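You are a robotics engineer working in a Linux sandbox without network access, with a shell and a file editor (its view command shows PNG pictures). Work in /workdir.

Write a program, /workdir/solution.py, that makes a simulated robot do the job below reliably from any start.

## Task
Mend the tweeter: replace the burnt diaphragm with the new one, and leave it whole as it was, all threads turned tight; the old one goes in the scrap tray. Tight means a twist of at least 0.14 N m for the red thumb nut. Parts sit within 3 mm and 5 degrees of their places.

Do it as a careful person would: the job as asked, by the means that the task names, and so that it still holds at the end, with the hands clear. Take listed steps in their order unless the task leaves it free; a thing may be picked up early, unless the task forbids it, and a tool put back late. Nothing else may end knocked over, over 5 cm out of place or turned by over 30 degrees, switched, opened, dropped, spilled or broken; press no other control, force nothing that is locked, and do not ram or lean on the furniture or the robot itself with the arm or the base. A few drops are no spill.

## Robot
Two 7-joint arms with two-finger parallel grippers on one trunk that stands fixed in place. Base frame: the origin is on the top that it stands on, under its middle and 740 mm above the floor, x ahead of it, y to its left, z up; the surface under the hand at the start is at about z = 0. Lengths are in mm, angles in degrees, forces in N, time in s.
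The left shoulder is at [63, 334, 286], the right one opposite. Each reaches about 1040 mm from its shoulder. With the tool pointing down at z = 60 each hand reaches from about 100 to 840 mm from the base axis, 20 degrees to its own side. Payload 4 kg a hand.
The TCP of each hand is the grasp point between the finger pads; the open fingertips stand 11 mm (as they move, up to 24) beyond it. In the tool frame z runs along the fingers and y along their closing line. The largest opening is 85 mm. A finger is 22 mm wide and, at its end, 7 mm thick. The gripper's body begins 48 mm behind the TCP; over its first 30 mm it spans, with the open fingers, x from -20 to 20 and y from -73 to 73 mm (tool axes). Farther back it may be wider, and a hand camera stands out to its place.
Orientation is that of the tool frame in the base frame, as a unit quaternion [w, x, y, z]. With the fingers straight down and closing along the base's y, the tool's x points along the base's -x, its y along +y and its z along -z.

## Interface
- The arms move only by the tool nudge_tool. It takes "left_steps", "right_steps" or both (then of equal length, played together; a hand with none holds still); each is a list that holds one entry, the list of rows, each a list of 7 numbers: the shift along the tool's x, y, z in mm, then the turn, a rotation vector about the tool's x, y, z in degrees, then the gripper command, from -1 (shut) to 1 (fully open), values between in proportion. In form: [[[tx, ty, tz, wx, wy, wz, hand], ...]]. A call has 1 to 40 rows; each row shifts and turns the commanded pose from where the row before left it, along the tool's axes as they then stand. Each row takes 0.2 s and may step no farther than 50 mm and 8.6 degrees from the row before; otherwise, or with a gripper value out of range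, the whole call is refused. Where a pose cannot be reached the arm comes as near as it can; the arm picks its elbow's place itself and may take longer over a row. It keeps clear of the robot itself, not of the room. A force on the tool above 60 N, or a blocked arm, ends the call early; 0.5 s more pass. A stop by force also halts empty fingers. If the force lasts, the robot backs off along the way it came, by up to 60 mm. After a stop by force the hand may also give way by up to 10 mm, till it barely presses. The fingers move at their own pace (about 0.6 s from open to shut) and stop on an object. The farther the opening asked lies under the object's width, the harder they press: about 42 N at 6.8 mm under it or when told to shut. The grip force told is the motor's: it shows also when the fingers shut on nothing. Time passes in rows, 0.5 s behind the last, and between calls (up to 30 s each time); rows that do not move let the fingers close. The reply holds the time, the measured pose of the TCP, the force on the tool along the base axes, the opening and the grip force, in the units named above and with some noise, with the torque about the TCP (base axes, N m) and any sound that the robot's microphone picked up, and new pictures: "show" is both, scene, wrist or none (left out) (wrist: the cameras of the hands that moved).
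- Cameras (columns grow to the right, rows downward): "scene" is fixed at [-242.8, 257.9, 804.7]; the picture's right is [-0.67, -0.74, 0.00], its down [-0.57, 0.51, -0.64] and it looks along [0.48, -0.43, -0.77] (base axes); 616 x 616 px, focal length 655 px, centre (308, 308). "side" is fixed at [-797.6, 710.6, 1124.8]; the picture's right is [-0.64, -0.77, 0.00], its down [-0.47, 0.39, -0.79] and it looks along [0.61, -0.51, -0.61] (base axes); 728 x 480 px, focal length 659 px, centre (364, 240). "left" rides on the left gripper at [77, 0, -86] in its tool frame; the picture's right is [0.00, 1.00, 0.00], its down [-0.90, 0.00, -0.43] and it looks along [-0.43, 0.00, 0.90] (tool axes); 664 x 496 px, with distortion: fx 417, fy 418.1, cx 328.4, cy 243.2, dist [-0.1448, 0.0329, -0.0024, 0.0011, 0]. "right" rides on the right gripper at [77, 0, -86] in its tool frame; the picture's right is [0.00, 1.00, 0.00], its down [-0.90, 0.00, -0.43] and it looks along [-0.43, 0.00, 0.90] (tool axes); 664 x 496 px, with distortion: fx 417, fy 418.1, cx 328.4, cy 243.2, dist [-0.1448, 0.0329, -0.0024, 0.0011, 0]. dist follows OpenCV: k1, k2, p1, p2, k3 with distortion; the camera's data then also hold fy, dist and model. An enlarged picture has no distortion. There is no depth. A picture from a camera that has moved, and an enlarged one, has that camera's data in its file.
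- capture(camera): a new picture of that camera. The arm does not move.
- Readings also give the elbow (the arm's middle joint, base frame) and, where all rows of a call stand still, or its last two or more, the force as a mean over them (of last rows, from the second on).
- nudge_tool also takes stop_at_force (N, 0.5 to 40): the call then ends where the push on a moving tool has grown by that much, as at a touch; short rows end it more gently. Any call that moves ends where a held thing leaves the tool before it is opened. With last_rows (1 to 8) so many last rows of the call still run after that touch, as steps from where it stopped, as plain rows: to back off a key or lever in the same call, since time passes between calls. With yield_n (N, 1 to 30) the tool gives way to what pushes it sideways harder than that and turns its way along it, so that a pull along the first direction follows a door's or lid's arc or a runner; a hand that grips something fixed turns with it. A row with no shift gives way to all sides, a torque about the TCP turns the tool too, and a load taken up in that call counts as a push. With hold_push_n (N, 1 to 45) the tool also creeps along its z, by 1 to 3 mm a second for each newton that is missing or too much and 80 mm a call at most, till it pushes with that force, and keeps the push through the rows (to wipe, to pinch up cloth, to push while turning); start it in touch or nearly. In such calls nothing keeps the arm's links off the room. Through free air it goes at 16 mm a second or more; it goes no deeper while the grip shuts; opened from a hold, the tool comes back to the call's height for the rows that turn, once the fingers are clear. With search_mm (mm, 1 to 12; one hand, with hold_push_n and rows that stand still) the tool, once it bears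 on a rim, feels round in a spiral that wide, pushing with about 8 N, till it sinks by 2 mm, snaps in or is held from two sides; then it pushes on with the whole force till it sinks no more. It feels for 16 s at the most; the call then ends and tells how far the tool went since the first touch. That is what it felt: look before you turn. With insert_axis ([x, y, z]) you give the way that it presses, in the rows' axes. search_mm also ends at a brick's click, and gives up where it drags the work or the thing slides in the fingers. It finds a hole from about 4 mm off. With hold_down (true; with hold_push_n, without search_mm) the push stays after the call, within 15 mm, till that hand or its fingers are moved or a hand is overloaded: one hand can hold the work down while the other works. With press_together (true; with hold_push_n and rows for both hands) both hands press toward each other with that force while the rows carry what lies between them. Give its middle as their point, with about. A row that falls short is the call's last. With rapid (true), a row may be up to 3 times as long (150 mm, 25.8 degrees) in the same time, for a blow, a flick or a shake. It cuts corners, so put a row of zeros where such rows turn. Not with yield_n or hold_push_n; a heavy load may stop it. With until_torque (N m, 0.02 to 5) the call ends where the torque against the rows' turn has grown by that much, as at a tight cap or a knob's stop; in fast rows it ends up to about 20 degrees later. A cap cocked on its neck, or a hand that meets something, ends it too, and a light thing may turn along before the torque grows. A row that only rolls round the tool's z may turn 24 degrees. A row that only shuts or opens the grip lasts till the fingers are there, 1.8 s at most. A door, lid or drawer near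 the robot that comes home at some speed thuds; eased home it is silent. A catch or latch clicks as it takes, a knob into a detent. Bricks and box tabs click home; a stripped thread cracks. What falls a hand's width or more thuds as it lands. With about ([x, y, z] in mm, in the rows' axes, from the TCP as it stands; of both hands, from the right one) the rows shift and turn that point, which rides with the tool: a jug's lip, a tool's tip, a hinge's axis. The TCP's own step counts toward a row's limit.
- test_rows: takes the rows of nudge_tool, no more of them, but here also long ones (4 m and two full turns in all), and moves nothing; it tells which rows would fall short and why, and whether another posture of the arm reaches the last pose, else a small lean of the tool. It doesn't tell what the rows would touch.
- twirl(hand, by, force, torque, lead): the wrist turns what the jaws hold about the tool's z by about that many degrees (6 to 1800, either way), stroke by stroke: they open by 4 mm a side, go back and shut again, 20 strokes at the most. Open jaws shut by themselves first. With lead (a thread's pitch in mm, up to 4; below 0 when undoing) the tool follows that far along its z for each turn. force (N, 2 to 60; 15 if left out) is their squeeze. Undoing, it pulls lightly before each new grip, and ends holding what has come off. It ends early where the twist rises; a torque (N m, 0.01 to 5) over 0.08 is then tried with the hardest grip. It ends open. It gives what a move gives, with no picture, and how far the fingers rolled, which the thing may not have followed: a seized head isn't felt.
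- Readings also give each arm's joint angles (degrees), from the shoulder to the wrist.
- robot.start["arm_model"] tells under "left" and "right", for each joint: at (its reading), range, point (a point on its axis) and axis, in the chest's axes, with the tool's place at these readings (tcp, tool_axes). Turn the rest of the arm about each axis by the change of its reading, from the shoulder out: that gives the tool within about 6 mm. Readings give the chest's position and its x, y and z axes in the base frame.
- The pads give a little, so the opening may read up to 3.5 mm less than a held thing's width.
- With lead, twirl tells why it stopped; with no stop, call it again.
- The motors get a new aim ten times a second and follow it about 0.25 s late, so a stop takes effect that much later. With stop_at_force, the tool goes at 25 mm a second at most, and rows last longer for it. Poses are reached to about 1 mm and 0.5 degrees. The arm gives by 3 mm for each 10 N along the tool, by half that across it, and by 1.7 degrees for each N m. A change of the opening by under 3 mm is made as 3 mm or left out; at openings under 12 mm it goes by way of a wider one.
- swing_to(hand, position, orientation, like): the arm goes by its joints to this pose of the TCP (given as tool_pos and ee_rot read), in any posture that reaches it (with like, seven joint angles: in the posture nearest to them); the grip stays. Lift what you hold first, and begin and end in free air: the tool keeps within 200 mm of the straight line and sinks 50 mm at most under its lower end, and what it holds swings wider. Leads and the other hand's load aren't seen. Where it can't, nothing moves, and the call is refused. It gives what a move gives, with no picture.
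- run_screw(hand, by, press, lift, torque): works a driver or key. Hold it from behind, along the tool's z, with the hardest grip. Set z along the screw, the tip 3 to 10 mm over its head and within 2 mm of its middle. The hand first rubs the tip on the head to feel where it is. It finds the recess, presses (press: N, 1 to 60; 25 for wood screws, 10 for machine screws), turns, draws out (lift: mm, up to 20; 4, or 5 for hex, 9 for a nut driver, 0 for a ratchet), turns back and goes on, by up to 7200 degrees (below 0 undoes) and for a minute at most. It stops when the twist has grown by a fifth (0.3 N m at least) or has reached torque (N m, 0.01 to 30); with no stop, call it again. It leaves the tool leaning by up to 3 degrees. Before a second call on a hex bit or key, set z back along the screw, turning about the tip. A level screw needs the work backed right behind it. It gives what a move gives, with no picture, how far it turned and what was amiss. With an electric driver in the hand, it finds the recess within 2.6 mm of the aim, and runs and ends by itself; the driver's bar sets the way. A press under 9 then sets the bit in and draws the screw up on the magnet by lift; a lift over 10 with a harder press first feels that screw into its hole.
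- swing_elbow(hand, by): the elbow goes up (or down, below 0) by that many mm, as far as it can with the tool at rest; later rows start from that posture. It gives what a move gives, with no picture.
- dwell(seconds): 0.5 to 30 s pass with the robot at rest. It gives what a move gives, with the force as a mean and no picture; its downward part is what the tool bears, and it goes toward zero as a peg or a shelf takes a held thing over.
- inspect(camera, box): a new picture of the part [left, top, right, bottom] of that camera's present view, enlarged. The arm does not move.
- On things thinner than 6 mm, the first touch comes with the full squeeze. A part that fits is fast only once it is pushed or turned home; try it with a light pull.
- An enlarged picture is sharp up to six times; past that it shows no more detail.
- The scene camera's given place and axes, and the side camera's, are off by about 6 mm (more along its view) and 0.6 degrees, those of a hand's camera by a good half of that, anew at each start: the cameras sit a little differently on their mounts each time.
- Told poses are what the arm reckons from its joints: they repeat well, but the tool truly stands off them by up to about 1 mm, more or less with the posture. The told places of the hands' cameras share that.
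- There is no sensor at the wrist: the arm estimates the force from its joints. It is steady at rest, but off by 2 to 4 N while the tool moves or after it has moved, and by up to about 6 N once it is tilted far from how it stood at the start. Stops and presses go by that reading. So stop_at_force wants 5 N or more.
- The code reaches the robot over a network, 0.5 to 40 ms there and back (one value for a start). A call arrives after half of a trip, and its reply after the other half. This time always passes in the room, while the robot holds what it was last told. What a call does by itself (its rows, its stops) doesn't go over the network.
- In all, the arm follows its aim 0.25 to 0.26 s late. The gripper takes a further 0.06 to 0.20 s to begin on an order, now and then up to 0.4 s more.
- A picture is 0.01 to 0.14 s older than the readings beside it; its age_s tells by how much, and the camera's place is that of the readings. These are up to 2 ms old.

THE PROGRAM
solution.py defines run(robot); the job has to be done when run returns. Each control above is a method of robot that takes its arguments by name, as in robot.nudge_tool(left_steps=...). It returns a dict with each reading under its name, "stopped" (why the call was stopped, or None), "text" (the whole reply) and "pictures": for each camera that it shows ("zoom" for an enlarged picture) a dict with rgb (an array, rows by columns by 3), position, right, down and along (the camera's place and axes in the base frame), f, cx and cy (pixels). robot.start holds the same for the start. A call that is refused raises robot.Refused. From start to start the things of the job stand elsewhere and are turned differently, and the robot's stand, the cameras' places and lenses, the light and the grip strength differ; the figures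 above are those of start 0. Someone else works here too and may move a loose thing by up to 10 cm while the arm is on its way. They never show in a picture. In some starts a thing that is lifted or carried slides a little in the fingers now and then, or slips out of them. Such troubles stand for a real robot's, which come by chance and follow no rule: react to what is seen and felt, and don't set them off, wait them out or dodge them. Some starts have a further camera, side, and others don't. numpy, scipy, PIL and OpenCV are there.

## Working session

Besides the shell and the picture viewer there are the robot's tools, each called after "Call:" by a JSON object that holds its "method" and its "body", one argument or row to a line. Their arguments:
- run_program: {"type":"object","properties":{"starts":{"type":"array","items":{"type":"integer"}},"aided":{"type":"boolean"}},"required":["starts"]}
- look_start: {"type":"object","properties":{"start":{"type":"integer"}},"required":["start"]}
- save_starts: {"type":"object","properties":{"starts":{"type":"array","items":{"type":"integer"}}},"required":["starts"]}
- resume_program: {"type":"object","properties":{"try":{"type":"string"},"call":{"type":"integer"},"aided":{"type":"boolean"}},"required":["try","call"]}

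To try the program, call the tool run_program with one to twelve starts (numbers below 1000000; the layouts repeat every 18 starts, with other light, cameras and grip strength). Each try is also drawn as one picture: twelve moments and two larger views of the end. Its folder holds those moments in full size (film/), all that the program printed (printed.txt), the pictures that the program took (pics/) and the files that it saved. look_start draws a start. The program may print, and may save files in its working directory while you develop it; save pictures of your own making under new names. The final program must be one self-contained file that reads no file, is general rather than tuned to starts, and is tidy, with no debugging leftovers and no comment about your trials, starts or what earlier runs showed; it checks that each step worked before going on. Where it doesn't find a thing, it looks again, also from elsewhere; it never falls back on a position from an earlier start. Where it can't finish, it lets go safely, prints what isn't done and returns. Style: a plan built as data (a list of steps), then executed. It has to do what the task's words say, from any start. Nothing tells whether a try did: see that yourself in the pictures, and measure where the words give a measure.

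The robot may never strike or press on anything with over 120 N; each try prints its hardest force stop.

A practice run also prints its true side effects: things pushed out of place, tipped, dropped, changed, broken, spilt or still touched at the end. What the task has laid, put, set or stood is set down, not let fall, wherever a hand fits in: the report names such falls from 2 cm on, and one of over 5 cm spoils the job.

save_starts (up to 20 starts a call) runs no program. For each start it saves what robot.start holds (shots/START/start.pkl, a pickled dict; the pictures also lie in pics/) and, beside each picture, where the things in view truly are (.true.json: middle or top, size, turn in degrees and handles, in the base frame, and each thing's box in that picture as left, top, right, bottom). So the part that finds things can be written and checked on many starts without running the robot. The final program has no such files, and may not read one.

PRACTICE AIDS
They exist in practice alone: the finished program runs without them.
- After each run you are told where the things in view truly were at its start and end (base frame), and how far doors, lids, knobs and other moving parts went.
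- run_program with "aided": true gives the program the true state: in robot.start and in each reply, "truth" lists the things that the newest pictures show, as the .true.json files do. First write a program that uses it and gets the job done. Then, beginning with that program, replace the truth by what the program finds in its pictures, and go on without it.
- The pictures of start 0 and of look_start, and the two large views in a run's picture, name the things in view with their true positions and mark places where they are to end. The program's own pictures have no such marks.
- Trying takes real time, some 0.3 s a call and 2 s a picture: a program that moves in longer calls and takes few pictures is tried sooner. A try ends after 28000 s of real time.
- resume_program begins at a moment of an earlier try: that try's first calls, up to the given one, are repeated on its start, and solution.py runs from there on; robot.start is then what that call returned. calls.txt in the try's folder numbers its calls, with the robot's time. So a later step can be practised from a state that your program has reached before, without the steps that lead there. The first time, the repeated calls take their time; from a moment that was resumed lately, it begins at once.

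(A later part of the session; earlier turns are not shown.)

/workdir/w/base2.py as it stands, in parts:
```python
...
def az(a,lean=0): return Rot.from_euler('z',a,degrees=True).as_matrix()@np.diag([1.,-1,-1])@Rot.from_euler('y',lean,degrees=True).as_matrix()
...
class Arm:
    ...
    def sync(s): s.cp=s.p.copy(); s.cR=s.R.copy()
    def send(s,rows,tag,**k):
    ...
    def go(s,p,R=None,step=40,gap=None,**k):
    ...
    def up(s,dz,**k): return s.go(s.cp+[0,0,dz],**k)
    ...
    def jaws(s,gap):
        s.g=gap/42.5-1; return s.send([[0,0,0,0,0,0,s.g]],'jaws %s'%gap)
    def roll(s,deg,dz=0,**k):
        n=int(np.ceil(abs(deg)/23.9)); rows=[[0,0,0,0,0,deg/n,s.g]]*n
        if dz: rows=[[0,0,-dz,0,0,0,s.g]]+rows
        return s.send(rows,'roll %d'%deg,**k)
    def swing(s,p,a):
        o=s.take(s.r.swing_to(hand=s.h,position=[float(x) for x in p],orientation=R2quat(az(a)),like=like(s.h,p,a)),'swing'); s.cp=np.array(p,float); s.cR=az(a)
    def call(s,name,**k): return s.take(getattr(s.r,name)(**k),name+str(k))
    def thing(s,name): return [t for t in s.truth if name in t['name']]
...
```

Call:
{"method": "resume_program", "body": {
  "try": "007_start1",
  "call": 201,
  "aided": true
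}}

```text
start 1: the program ran to its end; ended at 574 s after 140 calls; force stops 0; side effects: none; picture: runs/008_start1/film.png
truly, at the start (base frame, mm): tweeter magnet middle [371.0, -168.0, 43.0], turned -30.0 degrees; new diaphragm middle [605.0, -75.0, 18.0], turned -95.0 degrees; tweeter cover middle [371.0, -168.0, 75.0], turned -30.0 degrees; red thumb nut middle [414.0, -192.0, 85.0], turned -30.0 degrees; red thumb nut middle [329.0, -143.0, 85.0], turned -30.0 degrees; scrap tray top [136.0, -124.0, 4.0], turned -17.0 degrees; tweeter leaflet middle [355.0, 141.0, 133.0], turned 15.0 degrees; spares board middle [574.0, -109.0, 4.0], turned -3.0 degrees
truly, at the end (base frame, mm): tweeter magnet middle [370.0, -168.0, 43.0], turned -29.0 degrees; new diaphragm middle [370.0, -168.0, 59.0], turned -94.0 degrees; clamp ring middle [370.0, -167.0, 67.0], turned -29.0 degrees; tweeter cover middle [370.0, -168.0, 75.0], turned -29.0 degrees; red thumb nut middle [413.0, -192.0, 85.0], turned 62.0 degrees; red thumb nut middle [328.0, -144.0, 85.0], turned -158.0 degrees; burnt diaphragm middle [172.0, -109.0, 14.0], turned 31.0 degrees; scrap tray top [136.0, -121.0, 4.0], turned -16.0 degrees; scrap tray middle [136.0, -121.0, 15.0], turned -16.0 degrees; tweeter leaflet middle [355.0, 141.0, 133.0], turned 15.0 degrees; spares board middle [576.0, -104.0, 4.0], turned -3.0 degrees; cable reeler supply drum middle [170.0, 630.0, 290.0], turned to 0.0 degrees (shut 0.0, open 360.0); cable reeler crank middle [606.0, 630.0, 302.0], turned to 0.0 degrees (shut 0.0, open 360.0)
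truly, parts that move: cable reeler supply drum turns from 0 (shut) to 360 (open) degrees: 0 at the start, 0 to 0 on the way, 0 at the end; cable reeler crank turns from 0 (shut) to 360 (open) degrees: 0 at the start, 0 to 0 on the way, 0 at the end
 
roll -300 -> [330.0, -144.8, 108.4] az 71.3 F [0.2, -1.3, 1.0] Tz 0.08 gap 30.7 0.0 q -69 -17 t 512.5 
jaws 15 -> [328.0, -144.1, 108.4] az 71.4 F [-3.7, -0.5, 1.5] Tz 0.02 gap 21.1 21.4 q -69 -16 t 513.6 
roll 300 -> [327.7, -144.1, 108.4] az 131.2 F [-5.3, 0.0, -0.4] Tz -0.11 gap 21.1 22.0 q 125 -175 t 517.6 
   T red thumb nut [413.0, -192.0, 85.0] [22.0, 22.0, 13.0] 62.0 0 [78.0, 91.0]
   T red thumb nut [328.0, -144.0, 87.0] [22.0, 22.0, 13.0] -33.0 0 [81.0, 94.0]
jaws 30 -> [327.8, -143.9, 108.6] az 131.1 F [0.2, -1.2, -0.1] Tz -0.12 gap 30.7 0.0 q 125 -175 t 519.4 
roll -300 -> [330.1, -144.8, 107.8] az 71.0 F [-0.8, -0.8, 0.4] Tz -0.02 gap 30.7 0.1 q -69 -17 t 523.8 
jaws 15 -> [327.9, -144.1, 107.9] az 71.2 F [-4.0, -0.5, 1.2] Tz -0.03 gap 21.1 22.4 q -69 -17 t 524.9 
roll 300 -> [327.8, -144.0, 108.4] az 131.3 F [-6.2, -0.5, 0.5] Tz 0.19 gap 21.1 22.1 q 125 -175 t 529.0 
   T red thumb nut [413.0, -192.0, 85.0] [22.0, 22.0, 13.0] 62.0 0 [78.0, 91.0]
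   T red thumb nut [328.0, -144.0, 86.0] [22.0, 22.0, 13.0] 27.0 0 [80.0, 93.0]
jaws 30 -> [328.0, -143.9, 108.4] az 131.2 F [0.0, -1.4, -0.7] Tz -0.03 gap 30.7 0.1 q 125 -175 t 530.8 
roll -300 -> [330.3, -145.0, 106.7] az 71.0 F [0.2, -0.3, 0.0] Tz 0.1 gap 30.7 0.0 q -69 -17 t 535.2 
jaws 15 -> [327.9, -144.0, 106.7] az 71.2 F [-2.7, 0.4, 0.9] Tz 0.13 gap 21.1 22.5 q -69 -17 t 536.1 
roll 200 -> [327.7, -144.5, 106.2] az -129.1 F [-3.9, 0.9, 0.6] Tz 0.03 gap 21.1 21.7 q 78 -104 t 538.9 
jaws 30 -> [327.8, -144.5, 106.2] az -129.2 F [0.0, -0.2, 0.5] Tz -0.06 gap 30.7 0.0 q 78 -105 t 540.3 
roll -150 -> [330.1, -145.5, 106.1] az 21.2 F [-0.3, -0.3, -0.5] Tz 0.09 gap 30.7 0.0 q -36 -40 t 542.8 
   T red thumb nut [413.0, -192.0, 85.0] [22.0, 22.0, 13.0] 63.0 0 [78.0, 91.0]
   T red thumb nut [328.0, -144.0, 86.0] [22.0, 22.0, 13.0] -173.0 0 [79.0, 92.0]
twirl{'hand': 'right', 'by': 500, 'force': 20, 'torque': 0.25, 'lead': 1} -> [327.9, -144.1, 104.7] az -83.5 F [-0.6, 0.6, -0.5] Tz -0.07 gap 32.3 0.1 q 41 -88 t 573.1 ['fingers rolled: 336.0', 'strokes: 4', 'stopped: the twist at the wrist rose to the torque asked for']
   T tweeter magnet [370.0, -168.0, 43.0] [122.0, 122.0, 86.0] -29.0 0 [0.0, 86.0]
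   T red thumb nut [413.0, -192.0, 85.0] [22.0, 22.0, 13.0] 62.0 0 [78.0, 91.0]
   T red thumb nut [328.0, -144.0, 85.0] [22.0, 22.0, 13.0] -158.0 0 [78.0, 91.0]
go [ 327.9 -144.1  144.7] -> [327.3, -143.5, 145.5] az -83.5 F [0.1, 0.5, 0.2] Tz -0.03 gap 32.3 0.0 q 46 -95 t 573.8 
wall 520.7093420028687
```

```bash
cd /workdir; w/lg runs/008_start1/printed.txt 200 | grep -v '^go.*\] -> .*[0-9] $' | grep -v '^jaws 30\|^roll -300\|T tweeter mag.*-30.0 0\|T nut \[352, -297, 7\|^jaws 15' | awk '!(/T nut/ && seen[$0]++>0 && /414, -192, 85/)'
```

```text
go [ 372.  -167.7   76. ]{'stop_at_force': 6} -> [371.4, -167.7, 81.0] az -30.1 F [0.7, 0.3, 0.5] Tz 0.01 gap 49.6 18.0 q 27 -34 t 310.1 STOP13
   T new diaphragm [371, -168, 60.0] [50, 50, 19.0] -96.0 0 [50, 69.0]
jaws 66 -> [371.2, -166.8, 81.0] az -30.1 F [-0.2, 0.4, 0.2] Tz -0.01 gap 65.9 0.1 q 27 -34 t 311.2 
   T new diaphragm [371, -168, 59.0] [50, 50, 19.0] -96.0 0 [50, 69.0]
jaws 52 -> [519.2, -215, 21.5] az -30.2 F [0.3, 1, 0.6] Tz 0.13 gap 57.9 20.0 q 24 -20 t 316.5 
   T clamp ring [371, -168, 81.0] [58, 58, 11.0] -30.0 0 [75, 86.0]
go [ 371.3 -167.7   78. ]{'stop_at_force': 6} -> [370.7, -166.9, 83.2] az -30.3 F [0.1, 0.1, 0.1] Tz 0.03 gap 57.9 19.6 q 27 -34 t 322.3 STOP10
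   T clamp ring [371, -167, 68.0] [58, 58, 11.0] -30.0 1 [62, 73.0]
jaws 72 -> [370.7, -167, 83.2] az -30.3 F [0.1, 0, -0.2] Tz 0.03 gap 72.3 0.1 q 27 -34 t 323.4 
   T clamp ring [371, -167, 67.0] [58, 58, 11.0] -30.0 1 [61, 73.0]
   T tweeter cover [370, -167, 109.0] [119, 80, 38.0] -30.0 0 [90, 128.0]
go [ 371.3 -167.7  103. ]{'stop_at_force': 8} -> [371, -167.3, 106.9] az 60.0 F [-0.1, 0, -2.2] Tz 0.04 gap 25.6 35.8 q 9 39 t 338.2 STOP13
   T tweeter cover [371, -168, 75.0] [119, 80, 38.0] -30.0 0 [56, 94.0]
jaws 45 -> [371.1, -167.3, 107.0] az 60.0 F [0, -0.1, -0.1] Tz -0.03 gap 44.8 0.0 q 9 39 t 339.2 
   T tweeter cover [371, -168, 75.0] [119, 80, 38.0] -30.0 0 [56, 94.0]
jaws 12 -> [419.9, -297.1, 26.1] az 21.1 F [0, -0.1, 0.1] Tz 0.08 gap 21.6 32.6 q 13 35 t 344.3 
roll -150 -> [413.2, -192.3, 125.3] az 170.6 F [-0.4, -0.7, 0.6] Tz -0.03 gap 21.6 32.8 q -89 87 t 349.0 
   T nut [411, -191, 96.0]  -136.0 0 [90, 103.0]
go [ 413.5 -192.   106. ]{'stop_at_force': 5} -> [412.5, -191.3, 111.8] az 171.2 F [-1.1, -0.2, 0.5] Tz 0.07 gap 21.6 32.3 q -87 86 t 352.0 STOP9
   T nut [411, -191, 93.0]  -136.0 0 [86, 99.0]
roll 300 -> [413.4, -192.6, 108.5] az -129.4 F [1.5, -3.5, -8.8] Tz 0.15 gap 22.1 31.9 q 86 -89 t 356.9 
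   T nut [413, -193, 90.0]  -100.0 0 [84, 97.0]
pull 1.0999999999999943
   T nut [413, -192, 91.0]  -99.0 0 [85, 98.0]
roll 300 -> [413, -193.1, 109.6] az -129.3 F [0.6, -4.8, -0.4] Tz 0.14 gap 22.1 22.4 q 86 -89 t 370.3 
   T nut [414, -192, 89.0]  -39.0 0 [83, 96.0]
roll 300 -> [413.4, -192.9, 108.6] az -129.4 F [0.2, -5, -1.8] Tz 0.0 gap 22.1 21.8 q 82 -92 t 382.4 
   T nut [414, -192, 89.0]  22.0 0 [82, 95.0]
roll 300 -> [413.4, -192.7, 107.5] az -129.1 F [0.4, -4, 0.3] Tz -0.01 gap 22.1 21.8 q 82 -92 t 394.8 
   T nut [414, -192, 88.0]  83.0 0 [81, 94.0]
roll 300 -> [413.6, -192.3, 108.0] az -129.3 F [2.6, -2.8, -0.2] Tz -0.1 gap 21.1 20.6 q 81 -92 t 406.1 
   T nut [414, -192, 87.0]  154.0 0 [80, 93.0]
roll 300 -> [413.1, -193.2, 106.2] az -129.3 F [1.2, -5.1, -0.5] Tz -0.02 gap 21.1 21.8 q 82 -92 t 417.3 
   T nut [414, -192, 86.0]  -144.0 0 [80, 93.0]
roll 200 -> [415.1, -193.4, 105.6] az -29.4 F [1.9, -3.3, -0.5] Tz 0.06 gap 21.1 22.7 q 68 -1 t 427.8 
roll -150 -> [413.3, -191.8, 105.9] az 121.2 F [-0.3, 0.4, -0.4] Tz -0.04 gap 30.7 0.1 q -46 65 t 431.2 
   T nut [414, -192, 86.0]  16.0 0 [79, 92.0]
roll 300{'until_torque': 0.12} -> [412.6, -192.6, 105.6] az -178.9 F [-2.5, -2.8, 0.1] Tz 0.0 gap 21.1 22.3 q 88 -137 t 436.9 
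dwell{'seconds': 1} -> [412.6, -192.6, 105.6] az -179.0 F [-2.5, -2.7, 0.1] Tz -0.04 gap 21.1 22.3 q 88 -137 t 438.5 
   T nut [414, -193, 85.0]  77.0 0 [78, 91.0]
roll 4 -> [412.6, -192.5, 105.6] az 177.0 F [-2, -2.1, 1.1] Tz 0.1 gap 21.1 21.9 q 88 -141 t 439.2 
dwell{'seconds': 1} -> [412.7, -192.5, 105.6] az 176.8 F [-2.1, -2, 1.5] Tz 0.01 gap 21.1 22.1 q 88 -141 t 440.7 
   T nut [414, -193, 85.0]  73.0 0 [78, 91.0]
roll 4 -> [412.8, -192.3, 105.6] az 173.3 F [-1.1, -3, 1.1] Tz 0.19 gap 21.1 21.7 q 89 -145 t 441.4 
dwell{'seconds': 1} -> [412.8, -192.3, 105.6] az 173.1 F [-1.2, -2.8, 1.5] Tz 0.12 gap 21.1 22.0 q 89 -145 t 442.9 
   T nut [414, -193, 85.0]  70.0 0 [78, 91.0]
roll 4 -> [413, -192.2, 105.5] az 169.2 F [-0.8, -3, 1.1] Tz 0.08 gap 21.6 21.9 q 89 -149 t 443.6 
dwell{'seconds': 1} -> [413, -192.2, 105.5] az 169.0 F [-1.1, -2.8, 1.3] Tz -0.01 gap 21.6 21.4 q 89 -149 t 445.1 
   T nut [414, -193, 85.0]  67.0 0 [78, 91.0]
roll 4 -> [412.7, -192.1, 105.5] az 165.2 F [-0.3, -2, 1.2] Tz 0.15 gap 21.6 22.0 q 90 -152 t 445.8 
dwell{'seconds': 1} -> [412.7, -192.1, 105.5] az 164.9 F [-0.7, -2.1, 1.4] Tz 0.04 gap 21.6 22.7 q 90 -152 t 447.4 
   T nut [414, -193, 85.0]  64.0 0 [78, 91.0]
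roll 4 -> [412.2, -191.8, 105.3] az 161.6 F [-1.1, -1.2, 1.4] Tz 0.04 gap 21.6 22.8 q 90 -156 t 448.1 
dwell{'seconds': 1} -> [412.2, -191.8, 105.3] az 161.2 F [-0.6, -0.2, 0.7] Tz -0.03 gap 21.6 22.9 q 90 -156 t 449.6 
   T nut [414, -193, 85.0]  63.0 0 [78, 91.0]
roll 4 -> [412.3, -191.7, 105.3] az 157.3 F [0.3, -0.3, 0.7] Tz 0.02 gap 22.1 23.6 q 91 -160 t 450.3 
dwell{'seconds': 1} -> [412.3, -191.7, 105.3] az 157.2 F [0.9, 0.1, 0.7] Tz -0.06 gap 22.1 23.0 q 91 -160 t 451.8 
   T nut [414, -193, 85.0]  62.0 0 [78, 91.0]
roll 4 -> [412.2, -191.5, 105.3] az 153.3 F [0, -0.2, -0.4] Tz 0.07 gap 22.1 23.4 q 91 -163 t 452.5 
dwell{'seconds': 1} -> [412.2, -191.5, 105.3] az 153.2 F [0.2, 0.3, -0.4] Tz -0.02 gap 22.1 23.1 q 91 -164 t 454.0 
   T nut [414, -193, 85.0]  62.0 0 [78, 91.0]
jaws 32 -> [412.2, -191.6, 105.2] az 152.9 F [0.1, -0.4, -0.1] Tz -0.08 gap 32.0 0.2 q 91 -164 t 455.1 
dwell{'seconds': 1} -> [412.2, -191.5, 105.3] az 152.9 F [0.1, -0.5, -0.1] Tz -0.07 gap 32.0 0.0 q 91 -164 t 456.6 
   T nut [414, -193, 85.0]  62.0 0 [78, 91.0]
go [ 351.7 -297.3  150. ] -> [396.6, -218.2, 146.1] az 120.7 F [-0.9, 1.1, -0.4] Tz 0.05 gap 36.0 0.1 q 125 -175 t 459.0 ['right hand out of reach, approached as far as the arm can: row 5 (row 5: join
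jaws 12 -> [350.8, -297.3, 27.9] az 120.7 F [0, -0.6, 1.1] Tz 0.08 gap 21.6 30.9 q 104 -157 t 461.9 
go [ 329.1 -143.4  125. ] -> [334.3, -186.4, 126.2] az 120.8 F [0.4, -1.7, -0.6] Tz 0.1 gap 21.6 31.3 q 128 -175 t 464.3 ['right hand out of reach, approached as far as the arm can: row 3 (row 3: join
roll -150 -> [335.1, -186.4, 126.1] az -89.0 F [-0.8, -0.1, -1.3] Tz 0.12 gap 21.6 31.2 q 36 -96 t 466.8 
   T nut [414, -193, 85.0]  62.0 0 [78, 91.0]
   T nut [330, -143, 94.0]  -137.0 2 [87, 101.0]
go [ 329.1 -143.4  106. ]{'stop_at_force': 5} -> [329.6, -143.6, 111.9] az -89.2 F [0.8, -0.9, 0.8] Tz -0.02 gap 21.6 31.1 q 33 -101 t 469.8 STOP7
   T nut [414, -193, 85.0]  62.0 0 [78, 91.0]
   T nut [329, -143, 91.0]  -137.0 0 [84, 97.0]
roll 300 -> [329.3, -142.9, 111.7] az 131.5 F [-0.2, 4.7, 2.0] Tz 0.1 gap 21.1 31.2 q 125 -175 t 473.6 ['right hand out of reach, approached as far as the arm can: row 7 (row 7: joint 6, 7 at its end 
   T nut [414, -193, 85.0]  62.0 0 [78, 91.0]
   T nut [329, -143, 90.0]  85.0 0 [84, 97.0]
pull 0.0
   T nut [414, -192, 85.0]  62.0 0 [78, 91.0]
   T nut [329, -143, 90.0]  85.0 0 [84, 97.0]
roll 300 -> [328.5, -145.7, 110.6] az 131.0 F [-2.8, -3.7, -0.7] Tz 0.16 gap 21.1 22.5 q 125 -175 t 485.9 
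   T nut [413, -192, 85.0]  63.0 0 [78, 91.0]
   T nut [328, -145, 90.0]  146.0 0 [83, 96.0]
roll 300 -> [327.2, -143.2, 109.9] az 131.2 F [-7.8, -2.6, 0.5] Tz -0.05 gap 21.1 22.2 q 125 -175 t 496.4 
   T nut [413, -192, 85.0]  62.0 0 [78, 91.0]
   T nut [328, -144, 89.0]  -153.0 0 [82, 95.0]
roll 300 -> [327.9, -144.2, 109.3] az 131.1 F [-3.5, 0.5, 0.9] Tz -0.01 gap 21.1 22.0 q 125 -176 t 507.1 
   T nut [413, -192, 85.0]  62.0 0 [78, 91.0]
   T nut [328, -144, 88.0]  -93.0 0 [81, 94.0]
roll 300 -> [327.7, -144.1, 108.4] az 131.2 F [-5.3, 0, -0.4] Tz -0.11 gap 21.1 22.0 q 125 -175 t 517.6 
   T nut [413, -192, 85.0]  62.0 0 [78, 91.0]
   T nut [328, -144, 87.0]  -33.0 0 [81, 94.0]
roll 300 -> [327.8, -144, 108.4] az 131.3 F [-6.2, -0.5, 0.5] Tz 0.19 gap 21.1 22.1 q 125 -175 t 529.0 
   T nut [413, -192, 85.0]  62.0 0 [78, 91.0]
   T nut [328, -144, 86.0]  27.0 0 [80, 93.0]
roll 200 -> [327.7, -144.5, 106.2] az -129.1 F [-3.9, 0.9, 0.6] Tz 0.03 gap 21.1 21.7 q 78 -104 t 538.9 
roll -150 -> [330.1, -145.5, 106.1] az 21.2 F [-0.3, -0.3, -0.5] Tz 0.09 gap 30.7 0.0 q -36 -40 t 542.8 
   T nut [413, -192, 85.0]  63.0 0 [78, 91.0]
   T nut [328, -144, 86.0]  -173.0 0 [79, 92.0]
twirl{'hand': 'right', 'by': 500, 'force': 20, 'torque': 0.25, 'lead': 1} -> [327.9, -144.1, 104.7] az -83.5 F [-0.6, 0.6, -0.5] Tz -0.07 gap 32.3 0.1 q 41 -88 t 573.1 ['fingers rolled: 336.0', 'strok
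   T tweeter magnet [370, -168, 43.0] [122, 122, 86.0] -29.0 0 [0, 86.0]
   T nut [413, -192, 85.0]  62.0 0 [78, 91.0]
   T nut [328, -144, 85.0]  -158.0 0 [78, 91.0]
wall 520.7093420028687
```

```bash
cd /workdir; cat w/base2.py > solution.py; cat >> solution.py <<'EOF'
def run(robot):
    a=Arm(robot,'right'); L=Arm(robot,'left')
    m=np.array(a.thing('tweeter magnet')[0]['centre']); yaw=a.thing('tweeter magnet')[0]['yaw']
    ns=[np.array(t['centre']) for t in a.thing('nut')]
    m[:2]=(m[:2]+ns[0][:2]+ns[1][:2])/3
    u=np.array([np.cos(np.radians(yaw)),np.sin(np.radians(yaw)),0])
    n=m+48.7*u
    if m[0]<300: a,L=L,a; L.swing([300,-480,420],-30); a.swing([300,0,300],-54); A=-72
    else: L.swing([330,420,450],60); a.swing([400,-200,260],21); A=21
    def ny():
        t=min(a.thing('nut'),key=lambda t:np.linalg.norm(np.array(t['centre'][:2])-n[:2])); g=a.thing('magnet')[0]['yaw']
        return (t['yaw']-g+180)%360-180,g-yaw
    def q(tag,o): print('Q',tag,'nut',ny(),'az %.1f'%np.degrees(np.arctan2(a.R[1,0],a.R[0,0])),'Tz',o[a.h+'_wrist_torque'][2],'grip',o[a.h+'_grip_force'],[l[:70] for l in o['text'].split('\n') if l.startswith(('stopped','heard','fingers'))])
    def tz(k=8):
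        v=[a.call('dwell',seconds=0.5)[a.h+'_wrist_torque'][2] for i in range(k)]; print('Q tz',np.round(np.mean(v),3),v)
    a.go([n[0],n[1],140],az(A),gap=34); a.go([n[0],n[1],105],step=10,stop_at_force=8)
    tz()
    a.jaws(0); tz()
    for i in range(4): q('undo3',a.roll(-3))
    q('undo',a.roll(-40))
    def slow(deg,rate,**k):
        N=int(abs(deg)/rate); return a.send([[0,0,0,0,0,deg/N,a.g]]*N,'slow',**k)
    for T in (0.08,0.14,0.2,0.26,0.35,0.5):
        q('T%.2f'%T,slow(80 if T<0.1 else 40,2,until_torque=T)); a.sync()
        a.jaws(30); q('open',a.go([n[0],n[1],105],az(A))); a.jaws(0)
    v=[]
    for i in range(12): v.append(slow(4,2)[a.h+'_wrist_torque'][2])
    print('Q slipping',np.mean(v),v,ny()); tz()
    a.jaws(30); a.go([n[0],n[1],105],az(A)); tz(); a.jaws(0)
    q('undo',a.roll(-90)); a.jaws(30)
    q('twirl .2',a.call('twirl',hand=a.h,by=200,force=20,torque=0.2,lead=1))
    q('twirl .3',a.call('twirl',hand=a.h,by=100,force=20,torque=0.3,lead=1))
    q('twirl .6',a.call('twirl',hand=a.h,by=100,force=20,torque=0.6,lead=1))
    a.sync(); a.g=-0.2; a.up(40)
    print('\n'*3+'.'*3000)
EOF
```

```text
(no output)
```

Call:
{"method": "run_program", "body": {
  "starts": [1,17,0],
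  "aided": true
}}

```text
start 1: the program ran to its end; ended at 150 s after 87 calls; force stops 0; side effects: none; picture: runs/009_start1/film.png
truly, at the start (base frame, mm): tweeter magnet middle [371.0, -168.0, 43.0], turned -30.0 degrees; new diaphragm middle [605.0, -75.0, 18.0], turned -95.0 degrees; tweeter cover middle [371.0, -168.0, 75.0], turned -30.0 degrees; red thumb nut middle [414.0, -192.0, 85.0], turned -30.0 degrees; red thumb nut middle [329.0, -143.0, 85.0], turned -30.0 degrees; scrap tray top [136.0, -124.0, 4.0], turned -17.0 degrees; tweeter leaflet middle [355.0, 141.0, 133.0], turned 15.0 degrees; spares board middle [574.0, -109.0, 4.0], turned -3.0 degrees
truly, at the end (base frame, mm): tweeter magnet middle [371.0, -168.0, 43.0], turned -30.0 degrees; new diaphragm middle [605.0, -75.0, 18.0], turned -95.0 degrees; tweeter cover middle [371.0, -168.0, 75.0], turned -30.0 degrees; red thumb nut middle [414.0, -193.0, 85.0], turned -66.0 degrees; red thumb nut middle [329.0, -143.0, 85.0], turned -30.0 degrees; scrap tray top [136.0, -124.0, 4.0], turned -17.0 degrees; spares board middle [574.0, -109.0, 4.0], turned -3.0 degrees; cable reeler supply drum middle [170.0, 630.0, 290.0], turned to 0.0 degrees (shut 0.0, open 360.0); scrap tray middle [136.0, -124.0, 15.0], turned -17.0 degrees; tweeter leaflet middle [355.0, 141.0, 133.0], turned 15.0 degrees; cable reeler crank middle [606.0, 630.0, 302.0], turned to 0.0 degrees (shut 0.0, open 360.0)
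truly, parts that move: cable reeler supply drum turns from 0 (shut) to 360 (open) degrees: 0 at the start, 0 to 0 on the way, 0 at the end; cable reeler crank turns from 0 (shut) to 360 (open) degrees: 0 at the start, 0 to 0 on the way, 0 at the end
.....................................................................................................................................................................................................................................................................................................................................................................................................................................................................................................................................................................................................................................................................................................................................................................................................................................................................................................................................................................................................................................................................................................................................................................................................................................................................................................................................................................................................................................................................................................................................................................................................................................................................................................................................................................................................................................................................................................................................................................................................................................................................................................................................................................................................................................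..............................................................................................................................................................................................................................................................................................................................................................

start 17: the program ran to its end; ended at 156 s after 87 calls; force stops 0; side effects: none; picture: runs/009_start17/film.png
truly, at the start (base frame, mm): tweeter magnet middle [423.0, -221.0, 43.0], turned -34.0 degrees; new diaphragm middle [638.0, -52.0, 18.0], turned 48.0 degrees; tweeter cover middle [423.0, -221.0, 75.0], turned -34.0 degrees; red thumb nut middle [463.0, -249.0, 85.0], turned -34.0 degrees; red thumb nut middle [382.0, -194.0, 85.0], turned -34.0 degrees; scrap tray top [232.0, -82.0, 4.0], turned -5.0 degrees; tweeter leaflet middle [459.0, 172.0, 133.0], turned 14.0 degrees; scrap tray middle [232.0, -82.0, 15.0], turned -5.0 degrees; spares board middle [680.0, -97.0, 4.0], turned -5.0 degrees
truly, at the end (base frame, mm): tweeter magnet middle [423.0, -221.0, 43.0], turned -35.0 degrees; new diaphragm middle [638.0, -52.0, 18.0], turned 48.0 degrees; tweeter cover middle [423.0, -221.0, 75.0], turned -35.0 degrees; red thumb nut middle [464.0, -249.0, 85.0], turned -75.0 degrees; red thumb nut middle [383.0, -194.0, 85.0], turned -35.0 degrees; scrap tray top [232.0, -82.0, 4.0], turned -5.0 degrees; cable reeler supply drum middle [220.0, 630.0, 290.0], turned to 0.0 degrees (shut 0.0, open 360.0); spares board middle [680.0, -97.0, 4.0], turned -5.0 degrees; scrap tray middle [232.0, -82.0, 15.0], turned -5.0 degrees; cable reeler crank middle [656.0, 630.0, 302.0], turned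 to 0.0 degrees (shut 0.0, open 360.0); tweeter leaflet middle [459.0, 172.0, 133.0], turned 14.0 degrees
truly, parts that move: cable reeler supply drum turns from 0 (shut) to 360 (open) degrees: 0 at the start, 0 to 0 on the way, 0 at the end; cable reeler crank turns from 0 (shut) to 360 (open) degrees: 0 at the start, 0 to 0 on the way, 0 at the end
...........................................................................................................................................................................................................................................................................................................................................................................................................................................................................................................................................................................................................................................................................................................................................................................................................................................................................................................................................................................................................................................................................................................................................................................................................................................................................................................................................................................................................................................................................................................................................................................................................................................................................................................................................................................................................................................................................................................................................................................................................................................................................................................................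........................................................................................................................................................................................................................................................................................................................................................................................................................................................................

start 0: the program ran to its end; ended at 150 s after 87 calls; force stops 0; side effects: none; picture: runs/009_start0/film.png
truly, at the start (base frame, mm): tweeter magnet middle [172.0, -103.0, 43.0], turned -114.0 degrees; new diaphragm middle [213.0, -371.0, 18.0], turned -137.0 degrees; tweeter cover middle [172.0, -103.0, 75.0], turned -114.0 degrees; red thumb nut middle [153.0, -147.0, 85.0], turned -114.0 degrees; red thumb nut middle [192.0, -58.0, 85.0], turned -114.0 degrees; scrap tray top [205.0, 139.0, 4.0], turned -117.0 degrees; tweeter leaflet middle [476.0, -6.0, 133.0], turned -78.0 degrees; spares board middle [230.0, -302.0, 4.0], turned -80.0 degrees; teal t-shirt middle [381.0, -582.0, 48.0], its own corners (two of the hem, then the upper outer ends) [[373.0, -488.0, 7.0], [400.0, -592.0, 6.0], [252.0, -501.0, 16.0], [440.0, -513.0, 5.0]], the middle of its top edge [349.0, -692.0, 9.0], 12% lying open
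truly, at the end (base frame, mm): tweeter magnet middle [172.0, -103.0, 43.0], turned -114.0 degrees; new diaphragm middle [213.0, -371.0, 18.0], turned -137.0 degrees; tweeter cover middle [172.0, -103.0, 75.0], turned -114.0 degrees; red thumb nut middle [152.0, -147.0, 85.0], turned -155.0 degrees; red thumb nut middle [193.0, -58.0, 85.0], turned -114.0 degrees; scrap tray top [205.0, 139.0, 4.0], turned -117.0 degrees; spares board middle [230.0, -302.0, 4.0], turned -80.0 degrees; scrap tray middle [205.0, 139.0, 15.0], turned -117.0 degrees; tweeter leaflet middle [476.0, -6.0, 133.0], turned -78.0 degrees; teal t-shirt middle [381.0, -582.0, 48.0], its own corners (two of the hem, then the upper outer ends) [[373.0, -488.0, 7.0], [400.0, -592.0, 6.0], [252.0, -501.0, 16.0], [440.0, -513.0, 5.0]], the middle of its top edge [349.0, -692.0, 9.0], 12% lying open; blue shorts middle [103.0, -593.0, 90.0], its own corners (two of the hem, then the upper outer ends) [[123.0, -549.0, 67.0], [-26.0, -567.0, 25.0], [-7.0, -662.0, 33.0], [136.0, -669.0, 24.0]], the middle of its top edge [35.0, -605.0, 40.0], 18% lying open
..........................................................................................................................................................................................................................................................................................................................................................................................................................................................................................................................................................................................................................................................................................................................................................................................................................................................................................................................................................................................................................................................................................................................................................................................................................................................................................................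.........................................................................................................................................................................................................................................................................................................................................................................................................................................................................................................................................................................................................................................................................................................................................................................................................................................................................................................................................................................................................................................................................................................................................................................................................................................................................................
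```

```bash
cd /workdir; for s in 1 17 0; do echo == $s; grep '^Q' runs/009_start$s/printed.txt | grep -v '^Q open' | cut -c3-200; done
```

```text
== 1
tz 0.076 [0.08, 0.08, 0.07, 0.07, 0.08, 0.08, 0.07, 0.08]
tz -0.038 [-0.02, -0.04, -0.04, -0.03, -0.04, -0.04, -0.04, -0.05]
undo3 nut (3.0, 0.0) az 24.0 Tz 0.07 grip 36.4 []
undo3 nut (6.0, 0.0) az 27.0 Tz 0.02 grip 37.3 []
undo3 nut (9.0, 0.0) az 30.0 Tz 0.01 grip 37.0 []
undo3 nut (12.0, 0.0) az 32.9 Tz -0.06 grip 36.5 []
undo nut (52.0, 0.0) az 72.8 Tz 0.13 grip 37.1 []
T0.08 nut (-10.0, 0.0) az 7.3 Tz 0.08 grip 36.3 ['stopped in row 34 (right hand): the torque grew by the amount asked; t']
T0.14 nut (-13.0, 0.0) az 17.5 Tz 0.01 grip 37.0 ['stopped in row 3 (right hand): the torque grew by the amount asked; th']
T0.20 nut (-15.0, 0.0) az 20.0 Tz 0.15 grip 36.9 ['stopped in row 2 (right hand): the torque grew by the amount asked; th']
T0.26 nut (-23.0, 0.0) az 12.3 Tz -0.05 grip 36.7 ['stopped in row 5 (right hand): the torque grew by the amount asked; th']
T0.35 nut (-33.0, 0.0) az -18.4 Tz 0.15 grip 37.3 []
T0.50 nut (-34.0, 0.0) az 4.0 Tz -0.03 grip 36.5 ['stopped in row 10 (right hand): the torque grew by the amount asked; t']
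slipping 0.17833333333333334 [-0.01, 0.12, 0.29, 0.32, 0.26, 0.12, 0.28, 0.13, 0.11, 0.08, 0.19, 0.25] (-36.0, 0.0)
tz 0.036 [-0.01, 0.16, 0.02, 0.07, 0.08, 0.02, -0.02, -0.03]
tz 0.05 [0.06, 0.05, 0.04, 0.05, 0.05, 0.05, 0.05, 0.05]
undo nut (34.0, 0.0) az 111.3 Tz 0.0 grip 36.9 []
twirl .2 nut (-20.0, 0.0) az 86.3 Tz -0.09 grip 0.1 ['fingers rolled: 42.0', 'stopped: the twist at the wrist rose to the torque asked for']
twirl .3 nut (-31.0, 0.0) az 71.9 Tz 0.03 grip 0.1 ['fingers rolled: 2.0', 'stopped: the twist at the wrist rose to the torque asked for']
twirl .6 nut (-36.0, 0.0) az -27.7 Tz -0.08 grip 0.1 ['fingers rolled: 100.0']
== 17
tz 0.145 [0.14, 0.14, 0.14, 0.14, 0.14, 0.15, 0.16, 0.15]
tz 0.11 [0.11, 0.12, 0.1, 0.11, 0.12, 0.11, 0.11, 0.1]
undo3 nut (3.0, 0.0) az 23.8 Tz 0.09 grip 41.9 []
undo3 nut (6.0, 0.0) az 27.0 Tz 0.14 grip 41.7 []
undo3 nut (9.0, 0.0) az 30.0 Tz 0.03 grip 41.7 []
undo3 nut (12.0, 0.0) az 32.9 Tz 0.13 grip 41.7 []
undo nut (52.0, 0.0) az 73.0 Tz 0.14 grip 41.4 []
T0.08 nut (46.0, 0.0) az 66.9 Tz 0.19 grip 41.5 ['stopped in row 4 (right hand): the torque grew by the amount asked; th']
T0.14 nut (28.0, 0.0) az 3.8 Tz 0.17 grip 41.7 ['stopped in row 10 (right hand): the torque grew by the amount asked; t']
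T0.20 nut (-3.0, 0.0) az -10.6 Tz 0.19 grip 41.5 ['stopped in row 17 (right hand): the torque grew by the amount asked; t']
T0.26 nut (-23.0, 0.0) az 0.8 Tz 0.08 grip 41.8 ['stopped in row 11 (right hand): the torque grew by the amount asked; t']
T0.35 nut (-29.0, 0.0) az 11.5 Tz 0.15 grip 42.2 ['stopped in row 6 (right hand): the torque grew by the amount asked; th']
T0.50 nut (-38.0, 0.0) az -18.4 Tz 0.07 grip 42.3 []
slipping 0.3075 [0.27, 0.23, 0.24, 0.25, 0.37, 0.57, 0.39, 0.21, 0.3, 0.36, 0.18, 0.32] (-40.0, -1.0)
tz 0.192 [0.27, 0.28, 0.19, 0.09, 0.07, 0.23, 0.29, 0.12]
tz 0.086 [0.09, 0.08, 0.08, 0.09, 0.1, 0.08, 0.09, 0.08]
undo nut (39.0, -1.0) az 110.4 Tz 0.08 grip 41.8 []
twirl .2 nut (-20.0, -1.0) az 82.1 Tz 0.21 grip 0.0 ['fingers rolled: 41.0', 'stopped: the twist at the wrist rose to the torque asked for']
twirl .3 nut (-29.0, -1.0) az 70.8 Tz 0.18 grip 0.1 ['fingers rolled: 1.0', 'stopped: the twist at the wrist rose to the torque asked for']
twirl .6 nut (-40.0, -1.0) az -29.5 Tz -0.02 grip 0.0 ['fingers rolled: 100.0']
== 0
tz 0.124 [0.11, 0.13, 0.13, 0.12, 0.12, 0.12, 0.13, 0.13]
tz 0.106 [0.09, 0.12, 0.12, 0.08, 0.1, 0.13, 0.1, 0.11]
undo3 nut (2.0, 0.0) az -69.0 Tz 0.14 grip 42.0 []
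undo3 nut (5.0, 0.0) az -65.9 Tz 0.15 grip 41.1 []
undo3 nut (8.0, 0.0) az -63.1 Tz 0.14 grip 41.6 []
undo3 nut (11.0, 0.0) az -60.0 Tz 0.18 grip 41.5 []
undo nut (51.0, 0.0) az -20.0 Tz 0.14 grip 42.2 []
T0.08 nut (-13.0, 0.0) az -83.5 Tz 0.07 grip 42.1 ['stopped in row 34 (left hand): the torque grew by the amount asked; th']
T0.14 nut (-19.0, 0.0) az -84.5 Tz 0.05 grip 41.9 ['stopped in row 7 (left hand): the torque grew by the amount asked; the']
T0.20 nut (-26.0, 0.0) az -81.0 Tz -0.12 grip 41.7 ['stopped in row 6 (left hand): the torque grew by the amount asked; the']
T0.26 nut (-29.0, 0.0) az -73.4 Tz -0.08 grip 42.0 ['stopped in row 3 (left hand): the torque grew by the amount asked; the']
T0.35 nut (-32.0, 0.0) az -73.3 Tz -0.11 grip 41.7 ['stopped in row 3 (left hand): the torque grew by the amount asked; the']
T0.50 nut (-36.0, 0.0) az -79.4 Tz 0.31 grip 41.9 ['stopped in row 5 (left hand): the torque grew by the amount asked; the']
slipping 0.30583333333333335 [0.21, 0.42, 0.54, 0.34, 0.27, 0.22, 0.13, 0.22, 0.23, 0.37, 0.38, 0.34] (-40.0, 0.0)
tz 0.082 [0.33, 0.02, 0.03, 0.18, -0.02, -0.03, -0.05, 0.2]
tz 0.121 [0.13, 0.12, 0.11, 0.13, 0.11, 0.13, 0.12, 0.12]
undo nut (26.0, 0.0) az 18.5 Tz 0.08 grip 41.3 []
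twirl .2 nut (-25.0, 0.0) az -6.4 Tz 0.01 grip 0.0 ['fingers rolled: 37.0', 'stopped: the twist at the wrist rose to the torque asked for']
twirl .3 nut (-35.0, 0.0) az -15.9 Tz -0.01 grip 0.1 ['fingers rolled: 2.0', 'stopped: the twist at the wrist rose to the torque asked for']
twirl .6 nut (-41.0, 0.0) az -116.0 Tz -0.08 grip 0.0 ['fingers rolled: 100.0']
```

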